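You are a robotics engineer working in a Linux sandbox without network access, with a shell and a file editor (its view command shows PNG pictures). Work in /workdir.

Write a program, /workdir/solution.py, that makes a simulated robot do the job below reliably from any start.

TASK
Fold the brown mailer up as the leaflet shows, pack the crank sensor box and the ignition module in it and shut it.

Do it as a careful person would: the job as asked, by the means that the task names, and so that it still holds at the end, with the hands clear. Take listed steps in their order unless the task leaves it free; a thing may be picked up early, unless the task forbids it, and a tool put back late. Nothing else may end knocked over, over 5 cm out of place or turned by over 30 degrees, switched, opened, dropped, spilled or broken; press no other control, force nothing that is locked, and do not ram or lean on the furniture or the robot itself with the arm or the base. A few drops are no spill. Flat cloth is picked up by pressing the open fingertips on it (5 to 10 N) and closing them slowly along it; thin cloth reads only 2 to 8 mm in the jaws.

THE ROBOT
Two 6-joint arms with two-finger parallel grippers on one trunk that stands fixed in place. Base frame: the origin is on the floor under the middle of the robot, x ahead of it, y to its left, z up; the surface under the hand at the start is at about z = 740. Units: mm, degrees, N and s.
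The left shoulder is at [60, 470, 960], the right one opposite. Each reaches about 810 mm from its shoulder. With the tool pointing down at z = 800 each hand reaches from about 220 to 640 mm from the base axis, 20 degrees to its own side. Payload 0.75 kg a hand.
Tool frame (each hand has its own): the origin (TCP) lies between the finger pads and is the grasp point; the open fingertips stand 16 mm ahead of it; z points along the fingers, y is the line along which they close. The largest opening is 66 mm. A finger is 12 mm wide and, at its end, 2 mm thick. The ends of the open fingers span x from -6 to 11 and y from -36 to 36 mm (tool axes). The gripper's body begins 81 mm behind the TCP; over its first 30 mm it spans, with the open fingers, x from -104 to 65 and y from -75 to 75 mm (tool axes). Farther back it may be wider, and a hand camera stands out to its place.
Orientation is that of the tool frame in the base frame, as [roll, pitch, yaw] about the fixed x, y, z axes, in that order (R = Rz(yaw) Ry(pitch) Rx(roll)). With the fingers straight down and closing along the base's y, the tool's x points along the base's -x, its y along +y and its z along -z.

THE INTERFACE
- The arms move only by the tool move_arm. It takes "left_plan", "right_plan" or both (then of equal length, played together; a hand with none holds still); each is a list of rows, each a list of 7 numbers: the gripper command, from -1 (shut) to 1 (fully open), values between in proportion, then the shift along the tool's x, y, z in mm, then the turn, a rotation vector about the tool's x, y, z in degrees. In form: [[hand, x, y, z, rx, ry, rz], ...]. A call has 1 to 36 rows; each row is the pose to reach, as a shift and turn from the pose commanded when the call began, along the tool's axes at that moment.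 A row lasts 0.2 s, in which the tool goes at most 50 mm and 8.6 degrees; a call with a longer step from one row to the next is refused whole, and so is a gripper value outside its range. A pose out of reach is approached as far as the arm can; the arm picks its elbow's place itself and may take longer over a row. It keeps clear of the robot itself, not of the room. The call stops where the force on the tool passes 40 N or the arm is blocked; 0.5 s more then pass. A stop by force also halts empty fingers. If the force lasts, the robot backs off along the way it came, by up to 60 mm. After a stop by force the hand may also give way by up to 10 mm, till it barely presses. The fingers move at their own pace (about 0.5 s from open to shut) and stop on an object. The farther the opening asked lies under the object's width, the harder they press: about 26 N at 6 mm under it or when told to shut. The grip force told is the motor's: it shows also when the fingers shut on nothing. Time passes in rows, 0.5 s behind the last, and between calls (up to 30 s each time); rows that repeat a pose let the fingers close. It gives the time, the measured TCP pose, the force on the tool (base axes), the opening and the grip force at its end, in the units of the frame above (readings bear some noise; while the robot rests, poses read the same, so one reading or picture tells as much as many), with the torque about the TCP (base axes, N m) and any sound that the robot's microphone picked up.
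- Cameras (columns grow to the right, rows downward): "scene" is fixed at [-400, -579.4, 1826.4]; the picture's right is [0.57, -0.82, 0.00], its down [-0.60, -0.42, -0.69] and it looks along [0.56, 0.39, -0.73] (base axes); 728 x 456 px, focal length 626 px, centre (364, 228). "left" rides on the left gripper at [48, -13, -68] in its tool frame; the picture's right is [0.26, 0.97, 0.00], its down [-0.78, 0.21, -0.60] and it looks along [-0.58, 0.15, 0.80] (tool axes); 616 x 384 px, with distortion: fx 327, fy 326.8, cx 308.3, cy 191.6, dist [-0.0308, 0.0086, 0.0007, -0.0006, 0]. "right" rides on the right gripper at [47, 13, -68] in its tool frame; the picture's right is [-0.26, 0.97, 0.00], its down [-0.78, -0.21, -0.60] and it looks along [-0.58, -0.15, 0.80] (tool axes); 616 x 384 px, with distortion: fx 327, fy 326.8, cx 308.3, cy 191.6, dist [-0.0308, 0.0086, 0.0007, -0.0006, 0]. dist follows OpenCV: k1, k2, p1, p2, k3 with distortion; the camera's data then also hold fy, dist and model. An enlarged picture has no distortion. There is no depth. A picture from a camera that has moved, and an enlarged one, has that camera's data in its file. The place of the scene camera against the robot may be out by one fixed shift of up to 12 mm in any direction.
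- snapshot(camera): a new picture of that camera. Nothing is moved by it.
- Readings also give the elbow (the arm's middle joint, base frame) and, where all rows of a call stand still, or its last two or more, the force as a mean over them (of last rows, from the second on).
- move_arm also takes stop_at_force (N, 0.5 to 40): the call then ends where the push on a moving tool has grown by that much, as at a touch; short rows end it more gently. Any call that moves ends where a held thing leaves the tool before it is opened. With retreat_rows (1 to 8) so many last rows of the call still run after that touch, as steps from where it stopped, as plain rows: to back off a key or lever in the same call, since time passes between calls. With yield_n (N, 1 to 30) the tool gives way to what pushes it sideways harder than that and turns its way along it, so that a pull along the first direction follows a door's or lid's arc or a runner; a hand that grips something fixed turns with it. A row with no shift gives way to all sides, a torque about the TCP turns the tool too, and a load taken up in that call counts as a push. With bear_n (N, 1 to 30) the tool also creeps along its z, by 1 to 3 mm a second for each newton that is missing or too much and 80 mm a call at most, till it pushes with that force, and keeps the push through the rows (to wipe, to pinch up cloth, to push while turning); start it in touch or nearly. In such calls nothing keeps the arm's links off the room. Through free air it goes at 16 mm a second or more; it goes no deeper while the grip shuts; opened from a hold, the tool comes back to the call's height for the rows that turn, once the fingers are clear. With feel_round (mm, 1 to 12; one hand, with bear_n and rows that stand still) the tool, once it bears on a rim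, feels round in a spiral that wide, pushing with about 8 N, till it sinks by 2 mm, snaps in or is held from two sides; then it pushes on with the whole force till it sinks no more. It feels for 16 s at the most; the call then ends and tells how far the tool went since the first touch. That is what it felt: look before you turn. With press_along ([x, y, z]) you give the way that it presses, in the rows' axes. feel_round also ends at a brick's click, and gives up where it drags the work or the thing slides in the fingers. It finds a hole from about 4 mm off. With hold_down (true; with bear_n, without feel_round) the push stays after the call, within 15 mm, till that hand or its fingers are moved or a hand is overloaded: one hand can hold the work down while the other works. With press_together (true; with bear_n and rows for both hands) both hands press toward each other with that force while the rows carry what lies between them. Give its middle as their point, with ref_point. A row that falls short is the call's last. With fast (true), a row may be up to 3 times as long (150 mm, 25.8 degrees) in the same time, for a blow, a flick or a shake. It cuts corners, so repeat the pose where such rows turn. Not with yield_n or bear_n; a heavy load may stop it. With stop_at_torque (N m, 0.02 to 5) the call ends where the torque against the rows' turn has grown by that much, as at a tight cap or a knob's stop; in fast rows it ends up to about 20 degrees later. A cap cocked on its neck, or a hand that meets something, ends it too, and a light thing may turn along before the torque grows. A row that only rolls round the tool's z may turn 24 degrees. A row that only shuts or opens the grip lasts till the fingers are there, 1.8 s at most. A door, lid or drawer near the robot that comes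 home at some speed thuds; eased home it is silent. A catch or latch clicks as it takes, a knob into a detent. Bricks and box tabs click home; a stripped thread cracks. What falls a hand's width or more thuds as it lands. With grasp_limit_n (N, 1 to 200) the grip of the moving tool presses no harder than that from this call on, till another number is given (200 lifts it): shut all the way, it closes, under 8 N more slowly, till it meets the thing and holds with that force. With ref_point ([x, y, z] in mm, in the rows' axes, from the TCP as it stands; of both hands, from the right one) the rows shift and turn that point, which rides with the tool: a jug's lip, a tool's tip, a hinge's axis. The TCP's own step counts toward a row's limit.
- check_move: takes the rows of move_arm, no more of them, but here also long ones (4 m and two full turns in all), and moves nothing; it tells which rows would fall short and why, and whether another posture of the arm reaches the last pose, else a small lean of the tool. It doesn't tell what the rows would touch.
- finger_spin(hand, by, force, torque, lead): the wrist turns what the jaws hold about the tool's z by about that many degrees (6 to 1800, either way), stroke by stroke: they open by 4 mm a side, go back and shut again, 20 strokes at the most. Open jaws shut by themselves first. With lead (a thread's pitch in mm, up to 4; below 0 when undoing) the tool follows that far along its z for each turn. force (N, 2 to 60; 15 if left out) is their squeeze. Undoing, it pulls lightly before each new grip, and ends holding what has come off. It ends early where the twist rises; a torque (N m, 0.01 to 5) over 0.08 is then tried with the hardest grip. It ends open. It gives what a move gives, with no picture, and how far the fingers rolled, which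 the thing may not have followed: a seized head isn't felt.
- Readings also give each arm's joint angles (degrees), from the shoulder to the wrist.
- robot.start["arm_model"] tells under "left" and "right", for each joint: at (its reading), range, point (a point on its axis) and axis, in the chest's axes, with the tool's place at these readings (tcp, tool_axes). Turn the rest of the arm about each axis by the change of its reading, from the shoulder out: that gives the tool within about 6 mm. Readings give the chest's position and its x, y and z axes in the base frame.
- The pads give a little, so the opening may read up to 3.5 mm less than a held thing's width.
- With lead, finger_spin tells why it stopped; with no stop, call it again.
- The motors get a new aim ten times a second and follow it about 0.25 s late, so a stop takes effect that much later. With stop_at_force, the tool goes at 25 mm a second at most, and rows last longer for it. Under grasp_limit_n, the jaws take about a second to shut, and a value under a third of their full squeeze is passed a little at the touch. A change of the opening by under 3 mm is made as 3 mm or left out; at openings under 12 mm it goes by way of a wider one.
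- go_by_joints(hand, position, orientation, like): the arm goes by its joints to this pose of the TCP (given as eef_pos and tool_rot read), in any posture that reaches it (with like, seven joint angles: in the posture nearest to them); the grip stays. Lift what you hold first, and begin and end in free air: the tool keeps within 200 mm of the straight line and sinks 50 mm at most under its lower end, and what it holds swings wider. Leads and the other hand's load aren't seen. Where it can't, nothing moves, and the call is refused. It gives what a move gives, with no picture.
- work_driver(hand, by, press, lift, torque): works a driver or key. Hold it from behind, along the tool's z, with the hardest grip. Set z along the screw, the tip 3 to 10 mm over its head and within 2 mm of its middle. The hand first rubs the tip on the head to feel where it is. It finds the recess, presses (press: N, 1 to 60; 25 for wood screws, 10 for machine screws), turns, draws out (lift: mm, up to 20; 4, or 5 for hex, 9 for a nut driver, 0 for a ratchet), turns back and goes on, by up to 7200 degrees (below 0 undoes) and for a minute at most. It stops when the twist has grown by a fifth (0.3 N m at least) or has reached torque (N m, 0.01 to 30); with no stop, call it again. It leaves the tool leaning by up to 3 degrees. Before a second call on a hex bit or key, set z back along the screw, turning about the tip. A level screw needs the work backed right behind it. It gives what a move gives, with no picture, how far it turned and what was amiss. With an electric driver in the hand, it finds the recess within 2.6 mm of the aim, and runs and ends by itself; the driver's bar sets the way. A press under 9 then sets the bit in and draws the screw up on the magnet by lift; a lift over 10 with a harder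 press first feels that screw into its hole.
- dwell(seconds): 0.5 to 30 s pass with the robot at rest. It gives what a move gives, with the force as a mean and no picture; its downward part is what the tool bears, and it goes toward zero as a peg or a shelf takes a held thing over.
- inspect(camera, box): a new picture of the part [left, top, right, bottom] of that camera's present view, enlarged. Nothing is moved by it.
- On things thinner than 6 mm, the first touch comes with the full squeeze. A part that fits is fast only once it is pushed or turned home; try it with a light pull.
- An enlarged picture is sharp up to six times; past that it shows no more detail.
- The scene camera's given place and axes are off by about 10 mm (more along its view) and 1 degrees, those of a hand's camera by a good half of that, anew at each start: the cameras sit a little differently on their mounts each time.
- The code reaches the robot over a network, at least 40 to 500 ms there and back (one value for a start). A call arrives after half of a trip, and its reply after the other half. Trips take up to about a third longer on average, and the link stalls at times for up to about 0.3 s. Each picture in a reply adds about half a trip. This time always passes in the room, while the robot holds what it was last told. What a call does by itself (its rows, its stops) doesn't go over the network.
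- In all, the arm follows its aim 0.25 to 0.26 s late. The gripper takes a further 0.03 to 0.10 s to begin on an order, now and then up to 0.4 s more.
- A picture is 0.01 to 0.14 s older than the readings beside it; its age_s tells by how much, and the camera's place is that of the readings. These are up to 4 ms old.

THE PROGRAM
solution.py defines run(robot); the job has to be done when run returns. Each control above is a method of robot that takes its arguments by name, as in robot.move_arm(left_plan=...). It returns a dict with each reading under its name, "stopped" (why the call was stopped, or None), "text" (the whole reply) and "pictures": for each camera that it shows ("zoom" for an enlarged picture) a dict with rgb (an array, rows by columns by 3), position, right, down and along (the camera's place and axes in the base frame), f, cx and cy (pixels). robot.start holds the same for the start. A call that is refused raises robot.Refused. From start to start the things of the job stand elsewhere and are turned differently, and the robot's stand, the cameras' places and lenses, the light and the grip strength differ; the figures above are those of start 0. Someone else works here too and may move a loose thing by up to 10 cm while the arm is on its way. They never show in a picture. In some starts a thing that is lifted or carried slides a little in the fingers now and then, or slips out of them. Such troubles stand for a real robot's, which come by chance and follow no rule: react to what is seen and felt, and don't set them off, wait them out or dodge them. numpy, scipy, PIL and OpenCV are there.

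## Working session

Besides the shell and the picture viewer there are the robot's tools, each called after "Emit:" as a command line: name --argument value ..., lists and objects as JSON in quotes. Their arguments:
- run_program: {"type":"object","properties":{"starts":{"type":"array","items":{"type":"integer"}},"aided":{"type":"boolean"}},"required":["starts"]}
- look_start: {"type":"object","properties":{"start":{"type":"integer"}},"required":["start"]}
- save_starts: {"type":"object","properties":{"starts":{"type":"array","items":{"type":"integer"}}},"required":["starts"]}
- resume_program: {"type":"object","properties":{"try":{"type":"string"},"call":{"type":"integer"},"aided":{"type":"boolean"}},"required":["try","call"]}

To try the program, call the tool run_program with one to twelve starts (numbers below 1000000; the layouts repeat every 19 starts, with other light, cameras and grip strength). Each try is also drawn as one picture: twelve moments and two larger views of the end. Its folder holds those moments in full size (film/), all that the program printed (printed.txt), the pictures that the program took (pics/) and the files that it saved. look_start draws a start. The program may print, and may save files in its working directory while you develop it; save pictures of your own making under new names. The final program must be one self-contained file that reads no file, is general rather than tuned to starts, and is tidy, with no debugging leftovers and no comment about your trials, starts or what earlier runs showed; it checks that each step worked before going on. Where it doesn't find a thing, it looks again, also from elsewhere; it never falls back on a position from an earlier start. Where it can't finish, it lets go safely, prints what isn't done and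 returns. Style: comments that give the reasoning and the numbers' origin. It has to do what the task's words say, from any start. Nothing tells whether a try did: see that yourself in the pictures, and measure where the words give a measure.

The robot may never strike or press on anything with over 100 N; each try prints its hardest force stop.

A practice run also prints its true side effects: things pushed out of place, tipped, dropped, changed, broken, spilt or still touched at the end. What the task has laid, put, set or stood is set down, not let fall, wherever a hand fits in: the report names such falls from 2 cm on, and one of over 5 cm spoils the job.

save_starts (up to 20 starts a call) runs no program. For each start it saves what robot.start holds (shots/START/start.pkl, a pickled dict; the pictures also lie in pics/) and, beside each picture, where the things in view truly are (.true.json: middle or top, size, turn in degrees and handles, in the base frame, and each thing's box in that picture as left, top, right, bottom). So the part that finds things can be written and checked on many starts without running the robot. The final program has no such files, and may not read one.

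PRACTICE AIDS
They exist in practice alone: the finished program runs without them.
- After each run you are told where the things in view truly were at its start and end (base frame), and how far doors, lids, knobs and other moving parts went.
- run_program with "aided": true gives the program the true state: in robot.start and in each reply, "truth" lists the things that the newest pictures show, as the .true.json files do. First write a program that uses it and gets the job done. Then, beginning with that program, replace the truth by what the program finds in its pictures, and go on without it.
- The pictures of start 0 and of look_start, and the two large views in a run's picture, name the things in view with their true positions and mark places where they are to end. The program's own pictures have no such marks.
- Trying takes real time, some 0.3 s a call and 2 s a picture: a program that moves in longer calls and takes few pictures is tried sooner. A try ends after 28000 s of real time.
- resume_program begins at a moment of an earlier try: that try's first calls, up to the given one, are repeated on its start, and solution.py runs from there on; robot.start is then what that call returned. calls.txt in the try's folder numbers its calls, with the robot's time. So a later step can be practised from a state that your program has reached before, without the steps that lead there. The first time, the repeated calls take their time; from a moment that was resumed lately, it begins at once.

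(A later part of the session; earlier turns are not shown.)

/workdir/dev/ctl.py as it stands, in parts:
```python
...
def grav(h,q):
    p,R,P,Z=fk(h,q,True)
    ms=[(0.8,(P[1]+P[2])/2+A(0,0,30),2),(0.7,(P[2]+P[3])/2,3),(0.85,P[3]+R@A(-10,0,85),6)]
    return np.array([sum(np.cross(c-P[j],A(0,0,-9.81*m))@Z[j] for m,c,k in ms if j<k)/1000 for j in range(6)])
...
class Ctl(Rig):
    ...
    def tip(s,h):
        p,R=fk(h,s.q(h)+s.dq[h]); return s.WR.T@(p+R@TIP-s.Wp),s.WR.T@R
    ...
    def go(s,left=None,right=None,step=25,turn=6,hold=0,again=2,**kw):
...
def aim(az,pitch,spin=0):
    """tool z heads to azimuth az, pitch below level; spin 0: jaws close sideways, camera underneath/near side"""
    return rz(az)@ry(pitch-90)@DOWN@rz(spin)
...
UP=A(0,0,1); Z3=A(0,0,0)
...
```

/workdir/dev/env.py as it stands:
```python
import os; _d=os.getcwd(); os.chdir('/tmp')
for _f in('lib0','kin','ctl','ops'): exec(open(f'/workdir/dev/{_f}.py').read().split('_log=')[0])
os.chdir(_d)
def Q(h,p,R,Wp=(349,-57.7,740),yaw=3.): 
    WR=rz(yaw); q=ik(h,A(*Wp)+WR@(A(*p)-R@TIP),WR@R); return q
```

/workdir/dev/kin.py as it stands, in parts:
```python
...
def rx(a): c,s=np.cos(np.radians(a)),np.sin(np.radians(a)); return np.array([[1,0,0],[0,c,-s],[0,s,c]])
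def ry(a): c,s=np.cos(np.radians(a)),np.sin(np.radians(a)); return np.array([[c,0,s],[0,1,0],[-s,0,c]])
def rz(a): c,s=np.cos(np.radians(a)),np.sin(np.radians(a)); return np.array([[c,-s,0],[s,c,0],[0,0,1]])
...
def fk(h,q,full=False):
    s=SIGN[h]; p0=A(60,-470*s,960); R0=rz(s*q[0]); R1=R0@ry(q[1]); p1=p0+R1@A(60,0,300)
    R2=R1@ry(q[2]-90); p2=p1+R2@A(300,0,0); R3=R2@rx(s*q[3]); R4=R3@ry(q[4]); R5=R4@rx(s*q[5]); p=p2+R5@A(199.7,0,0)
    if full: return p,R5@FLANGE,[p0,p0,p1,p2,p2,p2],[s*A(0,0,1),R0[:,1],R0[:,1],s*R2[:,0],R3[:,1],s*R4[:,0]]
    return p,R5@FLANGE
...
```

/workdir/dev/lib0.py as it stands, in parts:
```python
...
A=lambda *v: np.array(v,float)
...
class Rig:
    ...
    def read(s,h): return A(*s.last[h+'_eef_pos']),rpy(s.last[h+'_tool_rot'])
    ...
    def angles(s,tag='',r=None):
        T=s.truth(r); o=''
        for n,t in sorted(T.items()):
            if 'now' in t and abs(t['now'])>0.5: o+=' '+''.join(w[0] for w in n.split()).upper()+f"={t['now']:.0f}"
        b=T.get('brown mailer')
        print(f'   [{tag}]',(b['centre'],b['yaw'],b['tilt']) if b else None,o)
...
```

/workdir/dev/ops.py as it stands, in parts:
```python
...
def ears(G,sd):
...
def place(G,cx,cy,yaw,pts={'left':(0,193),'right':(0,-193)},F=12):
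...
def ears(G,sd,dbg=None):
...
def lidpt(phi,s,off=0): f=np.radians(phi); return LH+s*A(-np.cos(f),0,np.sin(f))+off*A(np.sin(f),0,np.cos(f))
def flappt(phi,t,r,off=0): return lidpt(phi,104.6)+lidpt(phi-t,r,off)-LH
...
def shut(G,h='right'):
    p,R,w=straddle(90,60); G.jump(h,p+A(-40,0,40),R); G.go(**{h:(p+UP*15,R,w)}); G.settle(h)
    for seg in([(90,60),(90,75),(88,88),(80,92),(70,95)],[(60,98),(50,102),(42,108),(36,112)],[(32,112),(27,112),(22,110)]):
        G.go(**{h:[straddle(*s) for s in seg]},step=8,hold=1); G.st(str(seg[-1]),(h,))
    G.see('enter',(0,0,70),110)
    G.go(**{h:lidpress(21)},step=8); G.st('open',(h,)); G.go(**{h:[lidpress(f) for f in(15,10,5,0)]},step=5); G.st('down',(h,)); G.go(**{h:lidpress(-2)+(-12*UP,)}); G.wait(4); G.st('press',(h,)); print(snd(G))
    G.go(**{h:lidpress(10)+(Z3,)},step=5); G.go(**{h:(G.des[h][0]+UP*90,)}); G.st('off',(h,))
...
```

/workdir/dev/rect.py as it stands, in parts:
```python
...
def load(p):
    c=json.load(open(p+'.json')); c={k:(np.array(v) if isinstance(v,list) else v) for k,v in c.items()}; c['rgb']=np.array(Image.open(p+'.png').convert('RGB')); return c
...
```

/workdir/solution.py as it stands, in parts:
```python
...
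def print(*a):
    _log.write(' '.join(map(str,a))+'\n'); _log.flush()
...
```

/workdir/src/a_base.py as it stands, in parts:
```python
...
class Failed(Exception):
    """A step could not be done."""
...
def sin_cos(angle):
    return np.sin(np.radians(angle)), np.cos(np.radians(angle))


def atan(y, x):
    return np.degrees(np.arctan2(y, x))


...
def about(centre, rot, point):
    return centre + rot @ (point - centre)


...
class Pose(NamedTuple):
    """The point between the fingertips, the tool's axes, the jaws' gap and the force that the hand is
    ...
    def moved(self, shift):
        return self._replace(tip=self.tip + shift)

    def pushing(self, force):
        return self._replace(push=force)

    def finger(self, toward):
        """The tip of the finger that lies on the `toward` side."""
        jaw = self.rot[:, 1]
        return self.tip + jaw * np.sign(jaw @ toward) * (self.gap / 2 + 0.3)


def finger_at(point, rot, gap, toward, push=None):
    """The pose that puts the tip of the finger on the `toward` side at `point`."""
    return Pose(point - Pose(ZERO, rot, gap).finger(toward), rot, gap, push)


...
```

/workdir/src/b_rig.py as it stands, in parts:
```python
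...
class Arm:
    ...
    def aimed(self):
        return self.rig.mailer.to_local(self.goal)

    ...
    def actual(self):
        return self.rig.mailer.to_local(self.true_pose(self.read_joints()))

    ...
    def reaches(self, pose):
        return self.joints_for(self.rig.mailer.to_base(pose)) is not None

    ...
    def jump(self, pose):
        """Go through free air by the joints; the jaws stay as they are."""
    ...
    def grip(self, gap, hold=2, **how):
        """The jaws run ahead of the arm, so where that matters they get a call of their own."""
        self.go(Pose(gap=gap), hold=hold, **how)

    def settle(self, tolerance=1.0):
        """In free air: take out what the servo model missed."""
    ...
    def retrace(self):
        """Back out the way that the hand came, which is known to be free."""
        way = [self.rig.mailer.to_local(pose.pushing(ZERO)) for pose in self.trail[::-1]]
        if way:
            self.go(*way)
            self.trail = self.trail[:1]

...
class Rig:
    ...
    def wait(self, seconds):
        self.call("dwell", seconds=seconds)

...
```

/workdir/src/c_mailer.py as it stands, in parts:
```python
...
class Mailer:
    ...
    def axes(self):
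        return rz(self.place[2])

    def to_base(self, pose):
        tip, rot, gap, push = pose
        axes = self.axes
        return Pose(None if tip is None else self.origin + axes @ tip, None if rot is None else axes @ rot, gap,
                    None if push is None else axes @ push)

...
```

View /tmp/m.png

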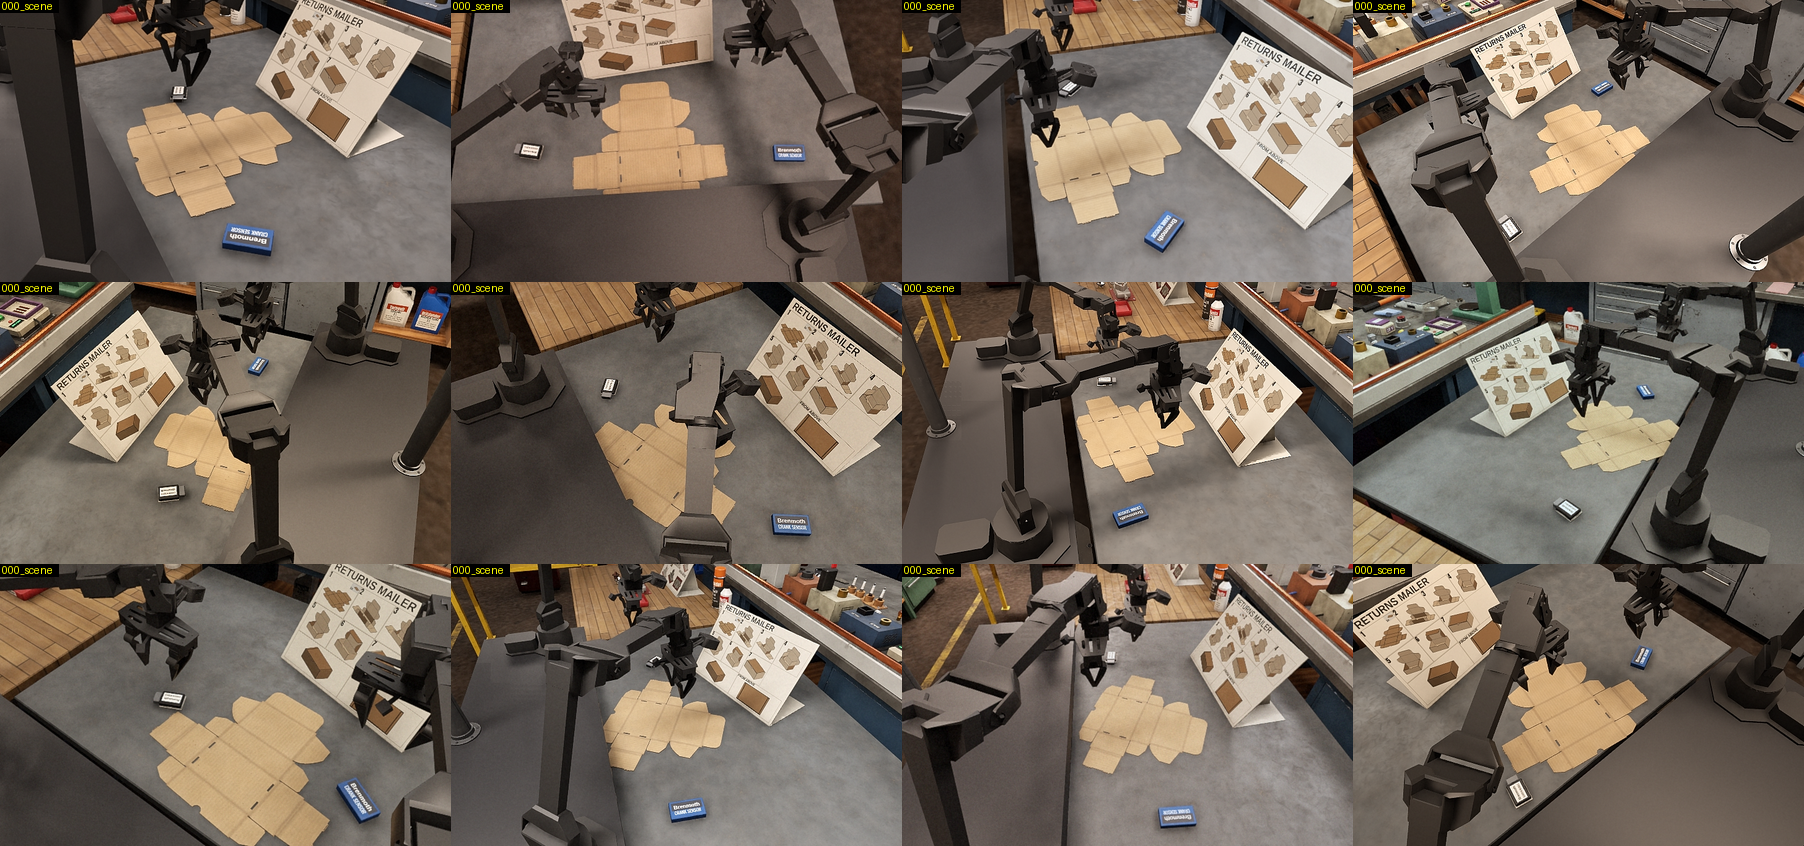

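```bash
cd /workdir; tail -28 runs/004_start12/solution.py; python3 - <<'E'
import pickle,glob,numpy as np
np.set_printoptions(precision=0,suppress=True,linewidth=200)
d=pickle.load(open('runs/004_start12/left00.pkl','rb')); print(d.keys(), d['pic'].keys(), list(d['last'].keys()))
s=pickle.load(open('shots/12/start.pkl','rb')); print(s.keys()); print(s['text'][:1500])
E
cat runs/050_start12/printed.txt | head; head -5 runs/050_start12/calls.txt; python3 -c "import mujoco; print(mujoco.__version__)"
```

```text
    if flip: q4=-q4; q3=(q3+360)%360-180; q5=(q5+360)%360-180
    return A(s*yaw,q1,q2,s*q3,q4,s*q5)
def qof(r,h): return np.delete(np.array(r[h+'_joint angles'],float),2)
def jac(h,q):
    p,R,P,Z=fk(h,q,True); return np.array([np.r_[np.cross(z,p-o)*np.pi/180,z] for o,z in zip(P,Z)]).T
PARK={'left':A(330,450,1000),'right':A(330,-450,1000)}
def run(robot):
    G=Rig(robot); rng=np.random.default_rng(3)
    b=G.truth()['brown mailer']; c=A(*b['centre'])
    G.move(left=(PARK['left'],DOWN),right=(PARK['right'],DOWN))
    G.snap('scene','scene')
    for h in SIGN:
        s=SIGN[h]; n=0
        while n<18:
            tilt=rng.uniform(0,55); az=s*rng.uniform(0,100); spin=rng.uniform(-90,90)
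            R=rz(az)@ry(-tilt)@DOWN@rz(spin)
            ray=R@unit(A(-0.33,-0.09*s,0.94)); d=rng.uniform(170,330)
            cam=c+A(rng.uniform(-20,40),-s*rng.uniform(0,100),0)-ray*d
            p=cam-R@A(48,13*s,-68)
            q=ik(h,p,R)
            pts=[p+R@A(x,y,z) for x,y,z in[(0,36,16),(0,-36,16),(0,75,-81),(0,-75,-81),(-115,0,-110),(-115,0,-150),(65,0,-70),(0,0,-200)]]
            if q is None or np.any(q<QLO+5) or np.any(q>QHI-5) or q[4]<20 or abs(q[3])>100 or abs(q[5])>150 or min(t[2] for t in pts)<790 or max(t[0] for t in pts)>520 or min(t[0] for t in pts if t[2]<960 or t is pts[0])<190 or ray[2]>-0.55: continue
            try: G.joints(h,p,R,like=list(map(float,np.insert(q,2,0))))
            except robot.Refused as e: print(e); continue
            G.note(robot.dwell(seconds=0.5))
            G.snap(h,f'{h}{n:02d}'); n+=1
        G.move(**{h:(None,None,-1)},hold=3); G.note(robot.dwell(seconds=0.5)); G.snap(h,f'shut_{h}')
        G.joints(h,PARK[h],DOWN)
dict_keys(['pic', 'last', 'truth', 'cmd']) dict_keys(['position', 'right', 'down', 'along', 'f', 'cx', 'cy', 'fy', 'dist', 'model', 'age_s', 'rgb']) ['stopped', 'text', 'time', 'left_eef_pos', 'left_tool_rot', 'left_ft_force', 'left_mean force', 'left_ft_torque', 'left_gripper_width', 'left_gripper_force', 'left_joint angles', 'left_elbow', 'right_eef_pos', 'right_tool_rot', 'right_ft_force', 'right_mean force', 'right_ft_torque', 'right_gripper_width', 'right_gripper_force', 'right_joint angles', 'right_elbow', 'chest position', 'chest axes', 'truth']
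dict_keys(['stopped', 'text', 'time', 'left_eef_pos', 'left_tool_rot', 'left_ft_force', 'left_ft_torque', 'left_gripper_width', 'left_gripper_force', 'left_joint angles', 'left_elbow', 'right_eef_pos', 'right_tool_rot', 'right_ft_force', 'right_ft_torque', 'right_gripper_width', 'right_gripper_force', 'right_joint angles', 'right_elbow', 'chest position', 'chest axes', 'pictures', 'arm_model'])
time: 0.0
left_eef_pos: [340.9, 92.4, 1001.4]
left_tool_rot: [178.9, -0.8, 179.7]
left_ft_force: [-0.5, -1.1, 0.1]
left_ft_torque: [-0.03, 0.02, 0.0]
left_gripper_width: 66.0
left_gripper_force: 0.1
left_joint angles: [53.4, 23.8, 0.0, 68.0, 0.0, 89.6, 53.0]
left_elbow: [164.8, 328.9, 1210.0]
right_eef_pos: [336.0, -248.2, 1061.0]
right_tool_rot: [-179.3, -0.9, -179.9]
right_ft_force: [0.6, -0.8, 0.2]
right_ft_torque: [0.01, 0.0, -0.03]
right_gripper_width: 66.0
right_gripper_force: 0.2
right_joint angles: [38.7, -0.2, 0.0, 90.1, 0.0, 91.3, 38.5]
right_elbow: [106.0, -433.0, 1259.8]
chest position: [0.1, -0.1, 960.0]
chest axes: [[1.0, -0.0002, 0.0], [0.0002, 1.0, 0.0], [0.0, 0.0, 1.0]]
1 1.7 s go_by_joints
2 3.0 s go_by_joints
3 3.1 s snapshot
4 5.0 s go_by_joints
5 6.7 s go_by_joints
3.10.0
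```

```bash
cd /workdir; cat > src/f_steps.py <<'E'


# ------------------------------------------------------------------------------------ holding down
# The card weighs next to nothing, so each fold needs the other hand to bear on it. Each hold comes
# from a side that keeps the gripper's body out of the way of the panel being folded. The pushes stay
# well below the 40 N at which the robot stops, because friction in the joints adds to the reading.

def bear_down(arm, force, *way):
    """Go the given way to a pose that touches the card, and push down there."""
    touch = way[-1]
    arm.jump(way[0])
    arm.go(*way[:-1], touch.moved(11 * UP))
    arm.settle()
    arm.go(touch.moved(2 * UP), Pose(push=-force / 2 * UP), Pose(push=-force * UP), step=5)


def hold_lid(arm):
    rot = aim(-55, 50)
    bear_down(arm, 28, Pose(vec(150, 60, 120), rot, OPEN), Pose(vec(175, 30, CARD), rot))


def hold_front_wall(arm):
    rot = aim(-90, 90, 90)
    bear_down(arm, 13, Pose(vec(-70, 0, 100), rot, OPEN), Pose(vec(-86, 0, 40)), Pose(vec(-88, 0, CARD)))


def hold_floor_edge(arm):
    bear_down(arm, 22, Pose(vec(-32, 100, 90), aim(-90, 43), 30), Pose(vec(-32, 76, CARD)))


def hold_side_panel(arm):
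    side = arm.side
    bear_down(arm, 28, Pose(vec(0, side * 175, 90), aim(-90 * side, 50), OPEN), Pose(vec(0, side * 152, CARD)))


def hold_floor(arm):
    """Between the standing walls, leaning away from the lid and from the other hand."""
    rot = rx(-6 * arm.side) @ aim(0, 80, 180)
    touch = Pose(vec(-4, arm.side * 38, CARD), rot, 0)
    bear_down(arm, 22, Pose(vec(-60, arm.side * 190, 130), rot, 0), touch.moved(-110 * rot[:, 2]),
              touch.moved(-60 * rot[:, 2]), touch)


def hold_near_wall(arm):
    side = arm.side
    bear_down(arm, 20, Pose(vec(-15, side * 120, 130), aim(-90 * side, 55), 30), Pose(vec(-15, side * 90, 67)))


def hold_far_wall(arm):
    """Right under the wing that the other hand folds: held anywhere else, the box turns or tips. The
    fingertips' end edges lie across the narrow top of the wall."""
    far = -arm.side
    bear_down(arm, 22, Pose(vec(-70, -far * 100, 140), aim(30 * far, 48, 90 * far), 0), Pose(vec(-40, far * 80, 100)),
              Pose(vec(-12, far * 91, 66)))


def let_go(arm):
    if arm.hold:
        arm.hold = None
        arm.go(Pose(push=ZERO))
        arm.retrace()
        arm.jump(lookout(arm))


def slide_mailer(rig, place):
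    """Drag the blank toward a place, with each hand pressing on a part of it that still lies flat."""
    mailer = rig.mailer
    shift, turn = mailer.axes.T @ vec(*(place - mailer.place)[:2], 0), place[2] - mailer.place[2]
    spots = [vec(0, 193, CARD), vec(0, 140, CARD), vec(84, 108, CARD), vec(170, 100, CARD), vec(84, 20, CARD)]
    upright = mailer.axes.T @ aim(0, 90)

    def way(spot):
        return [Pose(share * shift + rz(share * turn) @ spot, rz(share * turn) @ upright) for share in (0, 0.5, 1)]

    def usable(arm, poses):  # nearer than x = 265, the gripper's camera would meet the robot's stand
        return all(arm.reaches(pose.moved(70 * UP)) and arm.reaches(pose) and mailer.to_base(pose).tip[0] > 265
                   for pose in poses)

    ways = {arm: next((poses for poses in (way(spot * vec(1, arm.side, 1)) for spot in spots) if usable(arm, poses)),
                      None) for arm in rig.arms.values()}
    if None in ways.values():
        raise Failed("the blank lies out of reach")
    for arm, poses in ways.items():
        arm.jump(poses[0].moved(70 * UP))
    rig.go({arm: [poses[0].moved(9 * UP)._replace(gap=40)] for arm, poses in ways.items()})
    rig.go({arm: [poses[0], Pose(push=-12 * UP), Pose()] for arm, poses in ways.items()}, step=5)
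    rig.go({arm: poses[1:] for arm, poses in ways.items()}, step=12, turn=3)
    for _ in range(3):  # the table's friction holds the soft arms back: lead them by what is missing
        lags = {arm: (poses[-1].tip - arm.actual.tip) * vec(1, 1, 0) for arm, poses in ways.items()}
        if max(map(norm, lags.values())) < 3:
            break
        rig.go({arm: [arm.aimed.moved(lag)] for arm, lag in lags.items()}, step=12)
    stands = {arm: Pose(vec(*arm.actual.tip[:2], CARD)) for arm in ways}
    rig.go({arm: [pose, Pose(push=ZERO), pose.moved(70 * UP)] for arm, pose in stands.items()})
    for arm in ways:
        arm.jump(lookout(arm))


# ----------------------------------------------------------------------------- front and back wall

def slant(out, angle):
    """The direction in which a panel runs from its crease when it is raised by `angle`."""
    s, c = sin_cos(angle)
    return c * out + s * UP


def arc(hinge, out, radius, angle, behind):
    """The point `behind` a raised panel's middle plane, at `radius` from its crease."""
    return hinge + radius * slant(out, angle) + behind * slant(out, angle - 90)


def catch_edge(arm, edge, out, rot):
    """No finger fits under flat card. So the outer fingertip slides along the table against the card's edge,
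    and pushes hard enough for friction to carry the edge up."""
    def at(beyond, z):
        return finger_at(edge + beyond * out + z * UP, rot, OPEN, out)

    arm.jump(at(9, 80))
    arm.go(at(9, 9))
    arm.settle()
    arm.go(at(5, 0.5), Pose(push=-2 * UP), at(-2, 0.5), Pose(push=-10 * out - 2 * UP), step=3)


def lift_wing(arm):
    """Turn the right wing up, as a handle for the big panels: their own edges slip off the finger."""
    rot, hinge, length = aim(90, 80, 90), vec(181, -WING_HINGE_Y, CARD / 2), 53.5
    catch_edge(arm, vec(181, -WING_HINGE_Y - length, 0), -Y, rot)
    way = [finger_at(arc(hinge, -Y, length - 2.5, angle, 1), rot, OPEN, -Y,
                     -ramp(angle, (1, 6), (10, 18)) * slant(-Y, angle) + min(4, 0.4 * angle) * slant(-Y, angle + 90))
           for angle in np.arange(1.7, 60, 1.7)]
    arm.go(*way)
    arm.go(way[-1].moved(15 * slant(-Y, 60)).pushing(ZERO), step=8)
    arm.shift(40 * UP)


def under_wing(hinge, angle):
    """The lower finger under the right wing, with all that lies beyond `hinge` raised by `angle`."""
    rot = aim(90, ramp(angle, (0, 15, 40), (30, 15, 6)), 90 - 0.85 * angle)
    point = vec(181, ramp(angle, (0, 20), (-102, -92)), CARD)
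    return finger_at(about(hinge, ry(-angle), point), rot, OPEN, ry(-angle) @ -UP)


def reach_under_wing(arm):
    def at(y, z, pitch):
        return finger_at(vec(181, y, z), aim(90, pitch, 90), OPEN, -UP)

    arm.jump(at(-175, 80, 40))
    arm.go(at(-165, 40, 40), at(-150, 10, 32))
    arm.settle()
    arm.go(at(-135, 2, 30), at(-102, 2, 30), step=15)


def crease_front_wall(arm):
    """Swing the whole blank up about the front crease while the other hand holds the front wall. This
    leaves the wall standing at some 25 degrees, enough for a finger to get under it."""
    reach_under_wing(arm)
    arm.go(*(under_wing(FRONT_HINGE, angle) for angle in (2, 5, 10, 20, 30, 40, 50, 60, 69)), step=15)
    arm.go(*(under_wing(FRONT_HINGE, angle) for angle in (55, 45, 35, 27)), step=20)
    let_go(arm.other)
    arm.go(*(under_wing(FRONT_HINGE, angle) for angle in (20, 10, 5, 0)), step=15)
    arm.shift(-60 * Y)
    arm.shift(60 * UP)


def raise_back_wall(arm):
    reach_under_wing(arm)
    way = [under_wing(BACK_HINGE, angle) for angle in (2, 5, 10, 20, 30, 40, 50, 60, 70, 80, 90, 100)]
    arm.go(*way, Pose(under_wing(BACK_HINGE, 114).tip), step=15)
    arm.rig.wait(5)  # a crease creeps while it is held, and keeps more of its bend
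    arm.go(*way[:5:-1], step=20)
    arm.shift(-70 * Y)


def overbend(arm, pose, hinge, out):
    """Press a wall down to 150 degrees, from where it springs back to upright. Its ears lie on the side
    panels by then and resist, so the push is raised till the angle is reached, and eased before they buckle."""
    for force in (6, 12, 17, 21, 25, 28, 31):
        arm.go(pose.pushing(force * slant(out, 240)), hold=1)
        lever = arm.actual.tip - hinge
        if atan(lever[2], lever @ out) > 146.5:  # the fingertips trail the wall's middle plane by 3 degrees
            break
    arm.go(pose.pushing(max(force - 8, 3) * slant(out, 240)))
    arm.rig.wait(8)


def fold_back_wall(arm):
    """Shut fingers push from behind: first on the lid, then, as it goes over, on the wall itself."""
    def behind(angle, y=None, radius=None):
        y = y or ramp(angle, (95, 115, 125, 142), (-90, -75, -50, 0))
        radius = radius or ramp(angle, (110, 130), (118, 54))
        rot = aim(ramp(angle, (50, 100, 130, 145), (90, 105, 110, 125)), ramp(angle, (50, 100, 145), (12, 25, 60)), 35)
        return Pose(arc(BACK_HINGE, X, radius, angle, 2.5) + y * Y, rot, 0, ZERO)

    first = arm.rig.mailer.angles["back"] - 10
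    arm.jump(behind(first)._replace(tip=vec(60, -200, 130)))
    arm.go(behind(first, -170), behind(first))
    arm.go(*map(behind, np.r_[np.linspace(first, 110, 8), np.linspace(114, 142, 9)]), step=15)
    overbend(arm, behind(146), BACK_HINGE, X)
    arm.go(*(behind(angle, y, 54) for angle, y in np.linspace((140, -1), (90, -70), 8)),
           behind(74, -75, 60), behind(68, -170, 75), step=15)


def fold_front_wall(arm):
    """The open fingers push on either side of the thumb notch."""
    def behind(angle):
        point = arc(FRONT_HINGE, -X, ramp(angle, (50, 100), (55, 57)), angle, ramp(angle, (36, 70, 100), (11, 6, 2)))
        return Pose(point, aim(0, ramp(angle, (40, 90, 148), (78, 55, 58))), 50, ZERO)

    arm.jump(behind(36)._replace(tip=vec(-110, -170, 130)))
    arm.go(behind(36)._replace(tip=vec(-122, 0, 110)), Pose(vec(-122, 0, 20)))
    arm.go(*map(behind, np.linspace(36, 140, 14)), step=15)
    overbend(arm, behind(146), FRONT_HINGE, -X)
    arm.go(*map(behind, np.linspace(140, 75, 9)), Pose(vec(-85, 0, 70)), Pose(vec(-85, -170, 120)), step=15)


def flatten_wing(arm):
    """The wing that served as a handle would stand in the side wall's way: bend it back as with pliers."""
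    rot, hinge, grasp = aim(90, 18), vec(54, -WING_HINGE_Y, 125), vec(54, -94, 125)
    way = [Pose(about(hinge, rz(angle), grasp), rz(angle) @ rot) for angle in np.linspace(0, 20, 5)]
    arm.jump(Pose(vec(48, -190, 145), rot))
    arm.go(Pose(vec(48, -150, 135), gap=50), Pose(grasp - 2 * X))
    arm.grip(0)
    arm.go(*way)
    arm.rig.wait(6)
    arm.go(*way[::-1])
    arm.grip(50)
    arm.go(Pose(vec(48, -170, 125)))


# -------------------------------------------------------------------------------------------- ears

def fold_ear(arm, end):
    """Fold an ear of the front (`end` -1) or the back wall (+1). The finger pads stick to the card, so they
    follow the ear's own arc."""
    side = arm.side

    def on_ear(angle, z, behind, radius=34):
        s, c = sin_cos(angle)
        return vec(end * (54 - radius * s + behind * c), side * (EAR_HINGE_Y + radius * c + behind * s), z)

    def sweep(angle):  # pushing low keeps the ear's bottom corner from digging into the side panel
        point = on_ear(angle, 14, ramp(angle, (-40, 0, 60), (8, 4, 2)), ramp(angle, (-40, 0), (42, 36)))
        return finger_at(point, aim(-90 * side, 35), ramp(angle, (-40, 10, 60, 100), (60, 40, 20, 12)), end * X)

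    def squeeze(angle, spare=16):  # the other finger backs the wall, `spare` behind its middle plane
        point = on_ear(angle, 23, 2.5)
        return finger_at(point, aim(-90 * side, 27), abs(point[0] - end * 54) + spare, -end * X)

    first = sweep(-40)  # overbending the wall leaves its ears bent outward
    arm.jump(first._replace(tip=vec(-60, side * 190, 80)))
    arm.go(first._replace(tip=vec(first.tip[0], side * 160, 20)))
    arm.settle()
    arm.go(first, *map(sweep, np.arange(-20, 111, 13)), step=10)
    arm.go(*map(sweep, (95, 80, 65, 50)), sweep(50).moved(20 * side * Y), squeeze(35).moved(15 * side * Y),
           squeeze(35), step=15)
    arm.go(*map(squeeze, (48, 62, 76, 90, 105, 120)), step=10)
    arm.go(squeeze(122, 7), squeeze(128, 3), squeeze(138, 2), squeeze(148, 1), squeeze(158, 1), step=10)
    arm.rig.wait(4)
    arm.go(squeeze(140, 1), squeeze(125, 1), squeeze(115, 2), squeeze(105, 6), squeeze(90), squeeze(80),
           squeeze(80).moved(70 * side * Y), step=15)
    arm.go(Pose(vec(0, side * 175, 90)))


def nudge_wall(arm, end):
    """A crease has friction, so a wall that was pushed outward stays so. Its ears would then stand too high
    for the side walls to roll over them; a push from outside brings it back."""
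    def at(x, y, z=45):
        return Pose(vec(end * x, arm.side * y, z), aim(-90 * arm.side, 27), 0)

    arm.jump(at(0, 175, 90))
    arm.go(at(0, 175, 90), at(85, 125), at(85, 78))
    arm.go(at(66, 78), at(56, 78), step=4, hold=1)
    arm.go(at(70, 78), at(70, 125), step=12)
    arm.go(at(0, 175, 90))


# -------------------------------------------------------------------------------------- side walls

def across_side(side, pitch, gap, y, z, lean=0.0):
    """The jaws open across a side wall's creases, with the tip of the lower or outer finger at (y, z)."""
    return finger_at(vec(0, side * y, z), aim(-90 * side, pitch, -90 * side) @ ry(-lean), gap, side * Y - UP, ZERO)


def curl_side(arm):
    """Lift the side panel's edge till its creases keep a curl that a finger fits under."""
    side, length = arm.side, 130
    out, hinge, rot = side * Y, vec(0, side * SIDE_HINGE_Y, CARD / 2), aim(-90 * side, 80, -90 * side)

    def lifting(angle):  # the panel curls, so its edge comes nearer to the crease
        radius = length - ramp(angle, (0, 12, 25, 45), (2.5, 4, 9, 16))
        return finger_at(arc(hinge, out, radius, angle, 1), rot, OPEN, out,
                         -ramp(angle, (0, 5, 25, 55), (10, 12, 10, 0)) * slant(out, angle))

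    catch_edge(arm, (SIDE_HINGE_Y + length) * out, out, rot)
    arm.go(*map(lifting, np.r_[1:16, 17:32:2]))
    arm.rig.wait(2)
    arm.go(across_side(side, 75, OPEN, 235, 60))


def raise_side(arm):
    """Lift the side panel from below till it leans on the ears; it springs back to about 50 degrees."""
    side = arm.side

    def under(angle):  # 37 mm beyond the top strip, where the inner wall is ahead of the outer by the curl
        inner = angle + ramp(angle, (0, 15, 85, 94), (23, 38, 38, 46))
        point = arc(vec(0, SIDE_HINGE_Y, CARD / 2) + 66 * slant(Y, angle), Y, 37, inner, 2)
        return across_side(side, 30, 45, *point[1:])

    arm.jump(across_side(side, 30, OPEN, 250, 80))
    arm.go(across_side(side, 30, OPEN, 245, 25), across_side(side, 30, OPEN, 240, 8))
    arm.settle()
    arm.go(across_side(side, 30, OPEN, 232, 5), across_side(side, 30, 50, 196, 5), step=12)
    arm.go(*map(under, (0, 5, 10, 20, 30, 40, 50, 60, 70, 80, 88, 94)), step=15)
    arm.rig.wait(6)
    arm.go(*map(under, (85, 70, 55, 45)), across_side(side, 30, 45, 230, 70), step=15)


def roll_side(arm):
    """One finger holds the outer wall upright while the other rolls the inner wall over the ears. Then both
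    squeeze the double wall and slide down it, which clicks its tabs into the floor."""
    side, lean = arm.side, 23  # the lean keeps the gripper's body off the lid

    def rolling(angle):
        # The inner finger draws away from the top crease all the way, so that this crease bends first.
        reach = ramp(angle, (30, 90, 125, 150, 180), (27, 33, 40, 45, 50))
        trail = ramp(angle, (125, 180), (5, 8))
        _, y, z = vec(0, SIDE_HINGE_Y, RIM) + reach * slant(Y, 90 + angle - trail) + 2 * slant(Y, angle)
        outer = vec(SIDE_HINGE_Y + 2, min(45, z - ramp(angle, (125, 180), (6, 0))))
        pitch = atan(outer[0] - y, z - outer[1])
        pose = across_side(side, pitch, norm(outer - (y, z)) - 0.6, *outer, ramp(pitch, (50, 80), (0, lean)))
        return pose.pushing(-ramp(angle, (100, 150), (0, 5)) * UP)

    def astride(pitch, z):
        return Pose(vec(0, side * 90, z), across_side(side, pitch, 0, 0, 0, lean).rot)

    arm.jump(across_side(side, 24, OPEN, 260, 80))
    arm.go(across_side(side, 24, OPEN, 260, 40), across_side(side, 24, 40, 230, 25))
    arm.go(across_side(side, 24, 40, 160, 25), across_side(side, 20, 50, 135, 28), across_side(side, 18, 50, 115, 38),
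           *map(rolling, (35, 50, 65, 80, 95)), step=10, turn=4, hold=1)
    arm.go(*map(rolling, (105, 115, 125, 135, 145, 152)), step=10, turn=4, hold=1)
    arm.go(across_side(side, 94, 26, SIDE_HINGE_Y + 2, 24, lean), turn=4, hold=1)
    arm.go(across_side(side, 94, 10, SIDE_HINGE_Y + 2, 24, lean)._replace(gap=0), hold=2)
    if arm.gap > 12:  # more than the three plies: the tabs drag on the floor
        arm.go(astride(85, 24), astride(94, 24), turn=2, hold=1)
    arm.go(astride(92, 24), hold=3, grasp_limit_n=7)
    arm.go(astride(92, 10).pushing(-8 * UP), step=3, hold=1)
    arm.go(Pose(gap=26, push=ZERO), hold=2, grasp_limit_n=200)
    arm.shift(70 * UP)
    arm.go(Pose(vec(-20, side * 170, 130)))


# --------------------------------------------------------------------------------------------- lid

def on_lid(opening, radius, outside):
    """The point `outside` the middle plane of the lid, which is open by `opening`."""
    return arc(LID_HINGE, X, radius, 180 - opening, outside)


def on_tuck(opening, bend, radius, outside):
    return arc(on_lid(opening, LID_LENGTH, 0), X, radius, 180 - opening + bend, outside)


def fold_tuck(arm):
    """Take the tuck flap from the side and bend it as with pliers. It is left at about 65 degrees, so that
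    it will press against the front wall and keep the lid shut."""
    side, opening, top = arm.side, 91, 115

    def pliers(bend, gap, y=68):
        rot = rz(side * ramp(bend, (45, 100), (0, 13))) @ ry(opening - 90 - bend) @ aim(-90 * side, 0, 180)
        return Pose(on_tuck(opening, bend, 33, 0) + side * y * Y, rot, gap)

    arm.jump(pliers(0, 50, 170))
    arm.go(pliers(0, 50, 110))
    arm.settle()
    arm.go(pliers(0, 50))
    arm.grip(0)
    arm.go(*(pliers(bend, 0) for bend in (5, 10, 20, 30, 45, 60, 75, 90, 105, top)), turn=5)
    arm.rig.wait(5)
    arm.go(*(pliers(bend, 0) for bend in (105, 90, 0.6 * top)))
    arm.grip(30)
    arm.go(pliers(0.6 * top, 30, 180))


def fold_wing(arm):
    """One finger sweeps the wing round, then the other backs the lid and both squeeze."""
    side = arm.side

    def squeeze(angle, spare=16):
        s, c = sin_cos(angle)
        behind, radius = ramp(angle, (0, 30, 60), (9, 5, 2.5)), ramp(angle, (60, 120), (45, 40))
        point = vec(55 - radius * s + behind * c, side * (WING_HINGE_Y + radius * c + behind * s), 114)
        return finger_at(point, aim(-90 * side, 27), max(55 - point[0], 0) + spare, -X)

    arm.jump(squeeze(-25).moved(vec(0, side * 70, 20)))
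    arm.go(squeeze(-25).moved(30 * side * Y))
    arm.settle()
    arm.go(*map(squeeze, np.arange(-25, 48, 12)), step=7)
    arm.go(*map(squeeze, np.arange(60, 121, 15)), step=10)
    arm.go(squeeze(122, 7), squeeze(128, 3), squeeze(138, 2), squeeze(150, 1), step=10)
    arm.rig.wait(5)
    arm.go(squeeze(135, 1), squeeze(120, 2), squeeze(105, 6), squeeze(90), squeeze(75),
           squeeze(75).moved(70 * side * Y), step=15)


def shut_lid(arm):
    """The jaws straddle the tuck flap's crease: one finger brings the lid down, and the other curls the flap
    in so that it passes inside the front wall. Then the lid is pressed home."""
    def astride(opening, bend):
        on_flap = on_tuck(opening, bend, 30, 2)
        span = on_lid(opening, LID_LENGTH - 35, 2) - on_flap
        pitch = min(ramp(opening, (40, 80), (72, 55)), 90 - atan(span[2], span[0]))
        return finger_at(on_flap, aim(0, pitch, 90), norm(span), -X)

    def pressing(opening):
        return finger_at(on_lid(opening, LID_LENGTH - 35, 2), aim(0, 80, 90), OPEN, X, ZERO)

    first = astride(90, 60)
    arm.jump(first.moved(vec(-40, 0, 40)))
    arm.go(first.moved(15 * UP))
    arm.settle()
    for stretch in (((90, 60), (90, 75), (88, 88), (80, 92), (70, 95)), ((60, 98), (50, 102), (42, 108), (36, 112)),
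                    ((32, 112), (27, 112), (22, 110))):
        arm.go(*(astride(*pair) for pair in stretch), step=8, hold=1)
    arm.go(pressing(21), step=8)
    arm.go(*map(pressing, (15, 10, 5, 0)), pressing(-2).pushing(-12 * UP), step=5)
    arm.rig.wait(4)
    arm.go(pressing(10), step=5)
    arm.shift(90 * UP)
E
python3 - <<'E'
import os
os.chdir('/workdir')
exec(open('dev/env.py').read())
old=dict(aim=aim,fk=fk,ik=ik,grav=grav,lidpt=lidpt,flappt=flappt,arc=arc,rollpt=rollpt,liftpt=liftpt)
g={}
exec(''.join(open('src/'+f).read() for f in sorted(os.listdir('src'))),g)
rng=np.random.default_rng(0)
for i in range(3):
    a=rng.uniform(-90,90,3); print(np.abs(g['aim'](*a)-old['aim'](*a)).max(),end=' ')
    q=A(50,10,90,0,60,0)+rng.uniform(-30,30,6)
    for h,s in(('left',1),('right',-1)):
        p,R=fk(h,q); c=g['chain'](s,q); print(np.abs(p-c[0]).max().round(6),np.abs(R-c[1]).max().round(6),np.abs(g['solve_joints'](s,p,R,q)-q).max().round(6),np.abs(g['joint_torques'](s,q,Z3)[0]-grav(h,q)).max().round(6),end=' | ')
    print()
print(g['on_lid'](40,50,2),lidpt(40,50,2),g['on_tuck'](40,100,30,2),flappt(40,100,30,2),g['arc'](BC,X,54,120,2.5),about(BC,ry(-120),(108,0,-1)))
E
```

```text
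1.1102230246251565e-16 0.0 0.0 0.0 0.0 | 0.0 0.0 0.0 0.0 | 
0.0 0.0 0.0 0.0 0.0 | 0.0 0.0 0.0 0.0 | 
1.3877787807814457e-16 0.0 0.0 0.0 0.0 | 0.0 0.0 0.0 0.0 | 
[17.   0.  98.2] [17.   0.  98.2] [-42.9   0.  106.8] [-42.9   0.  106.8] [29.2  0.  49.5] [29.2  0.  49.5]
```

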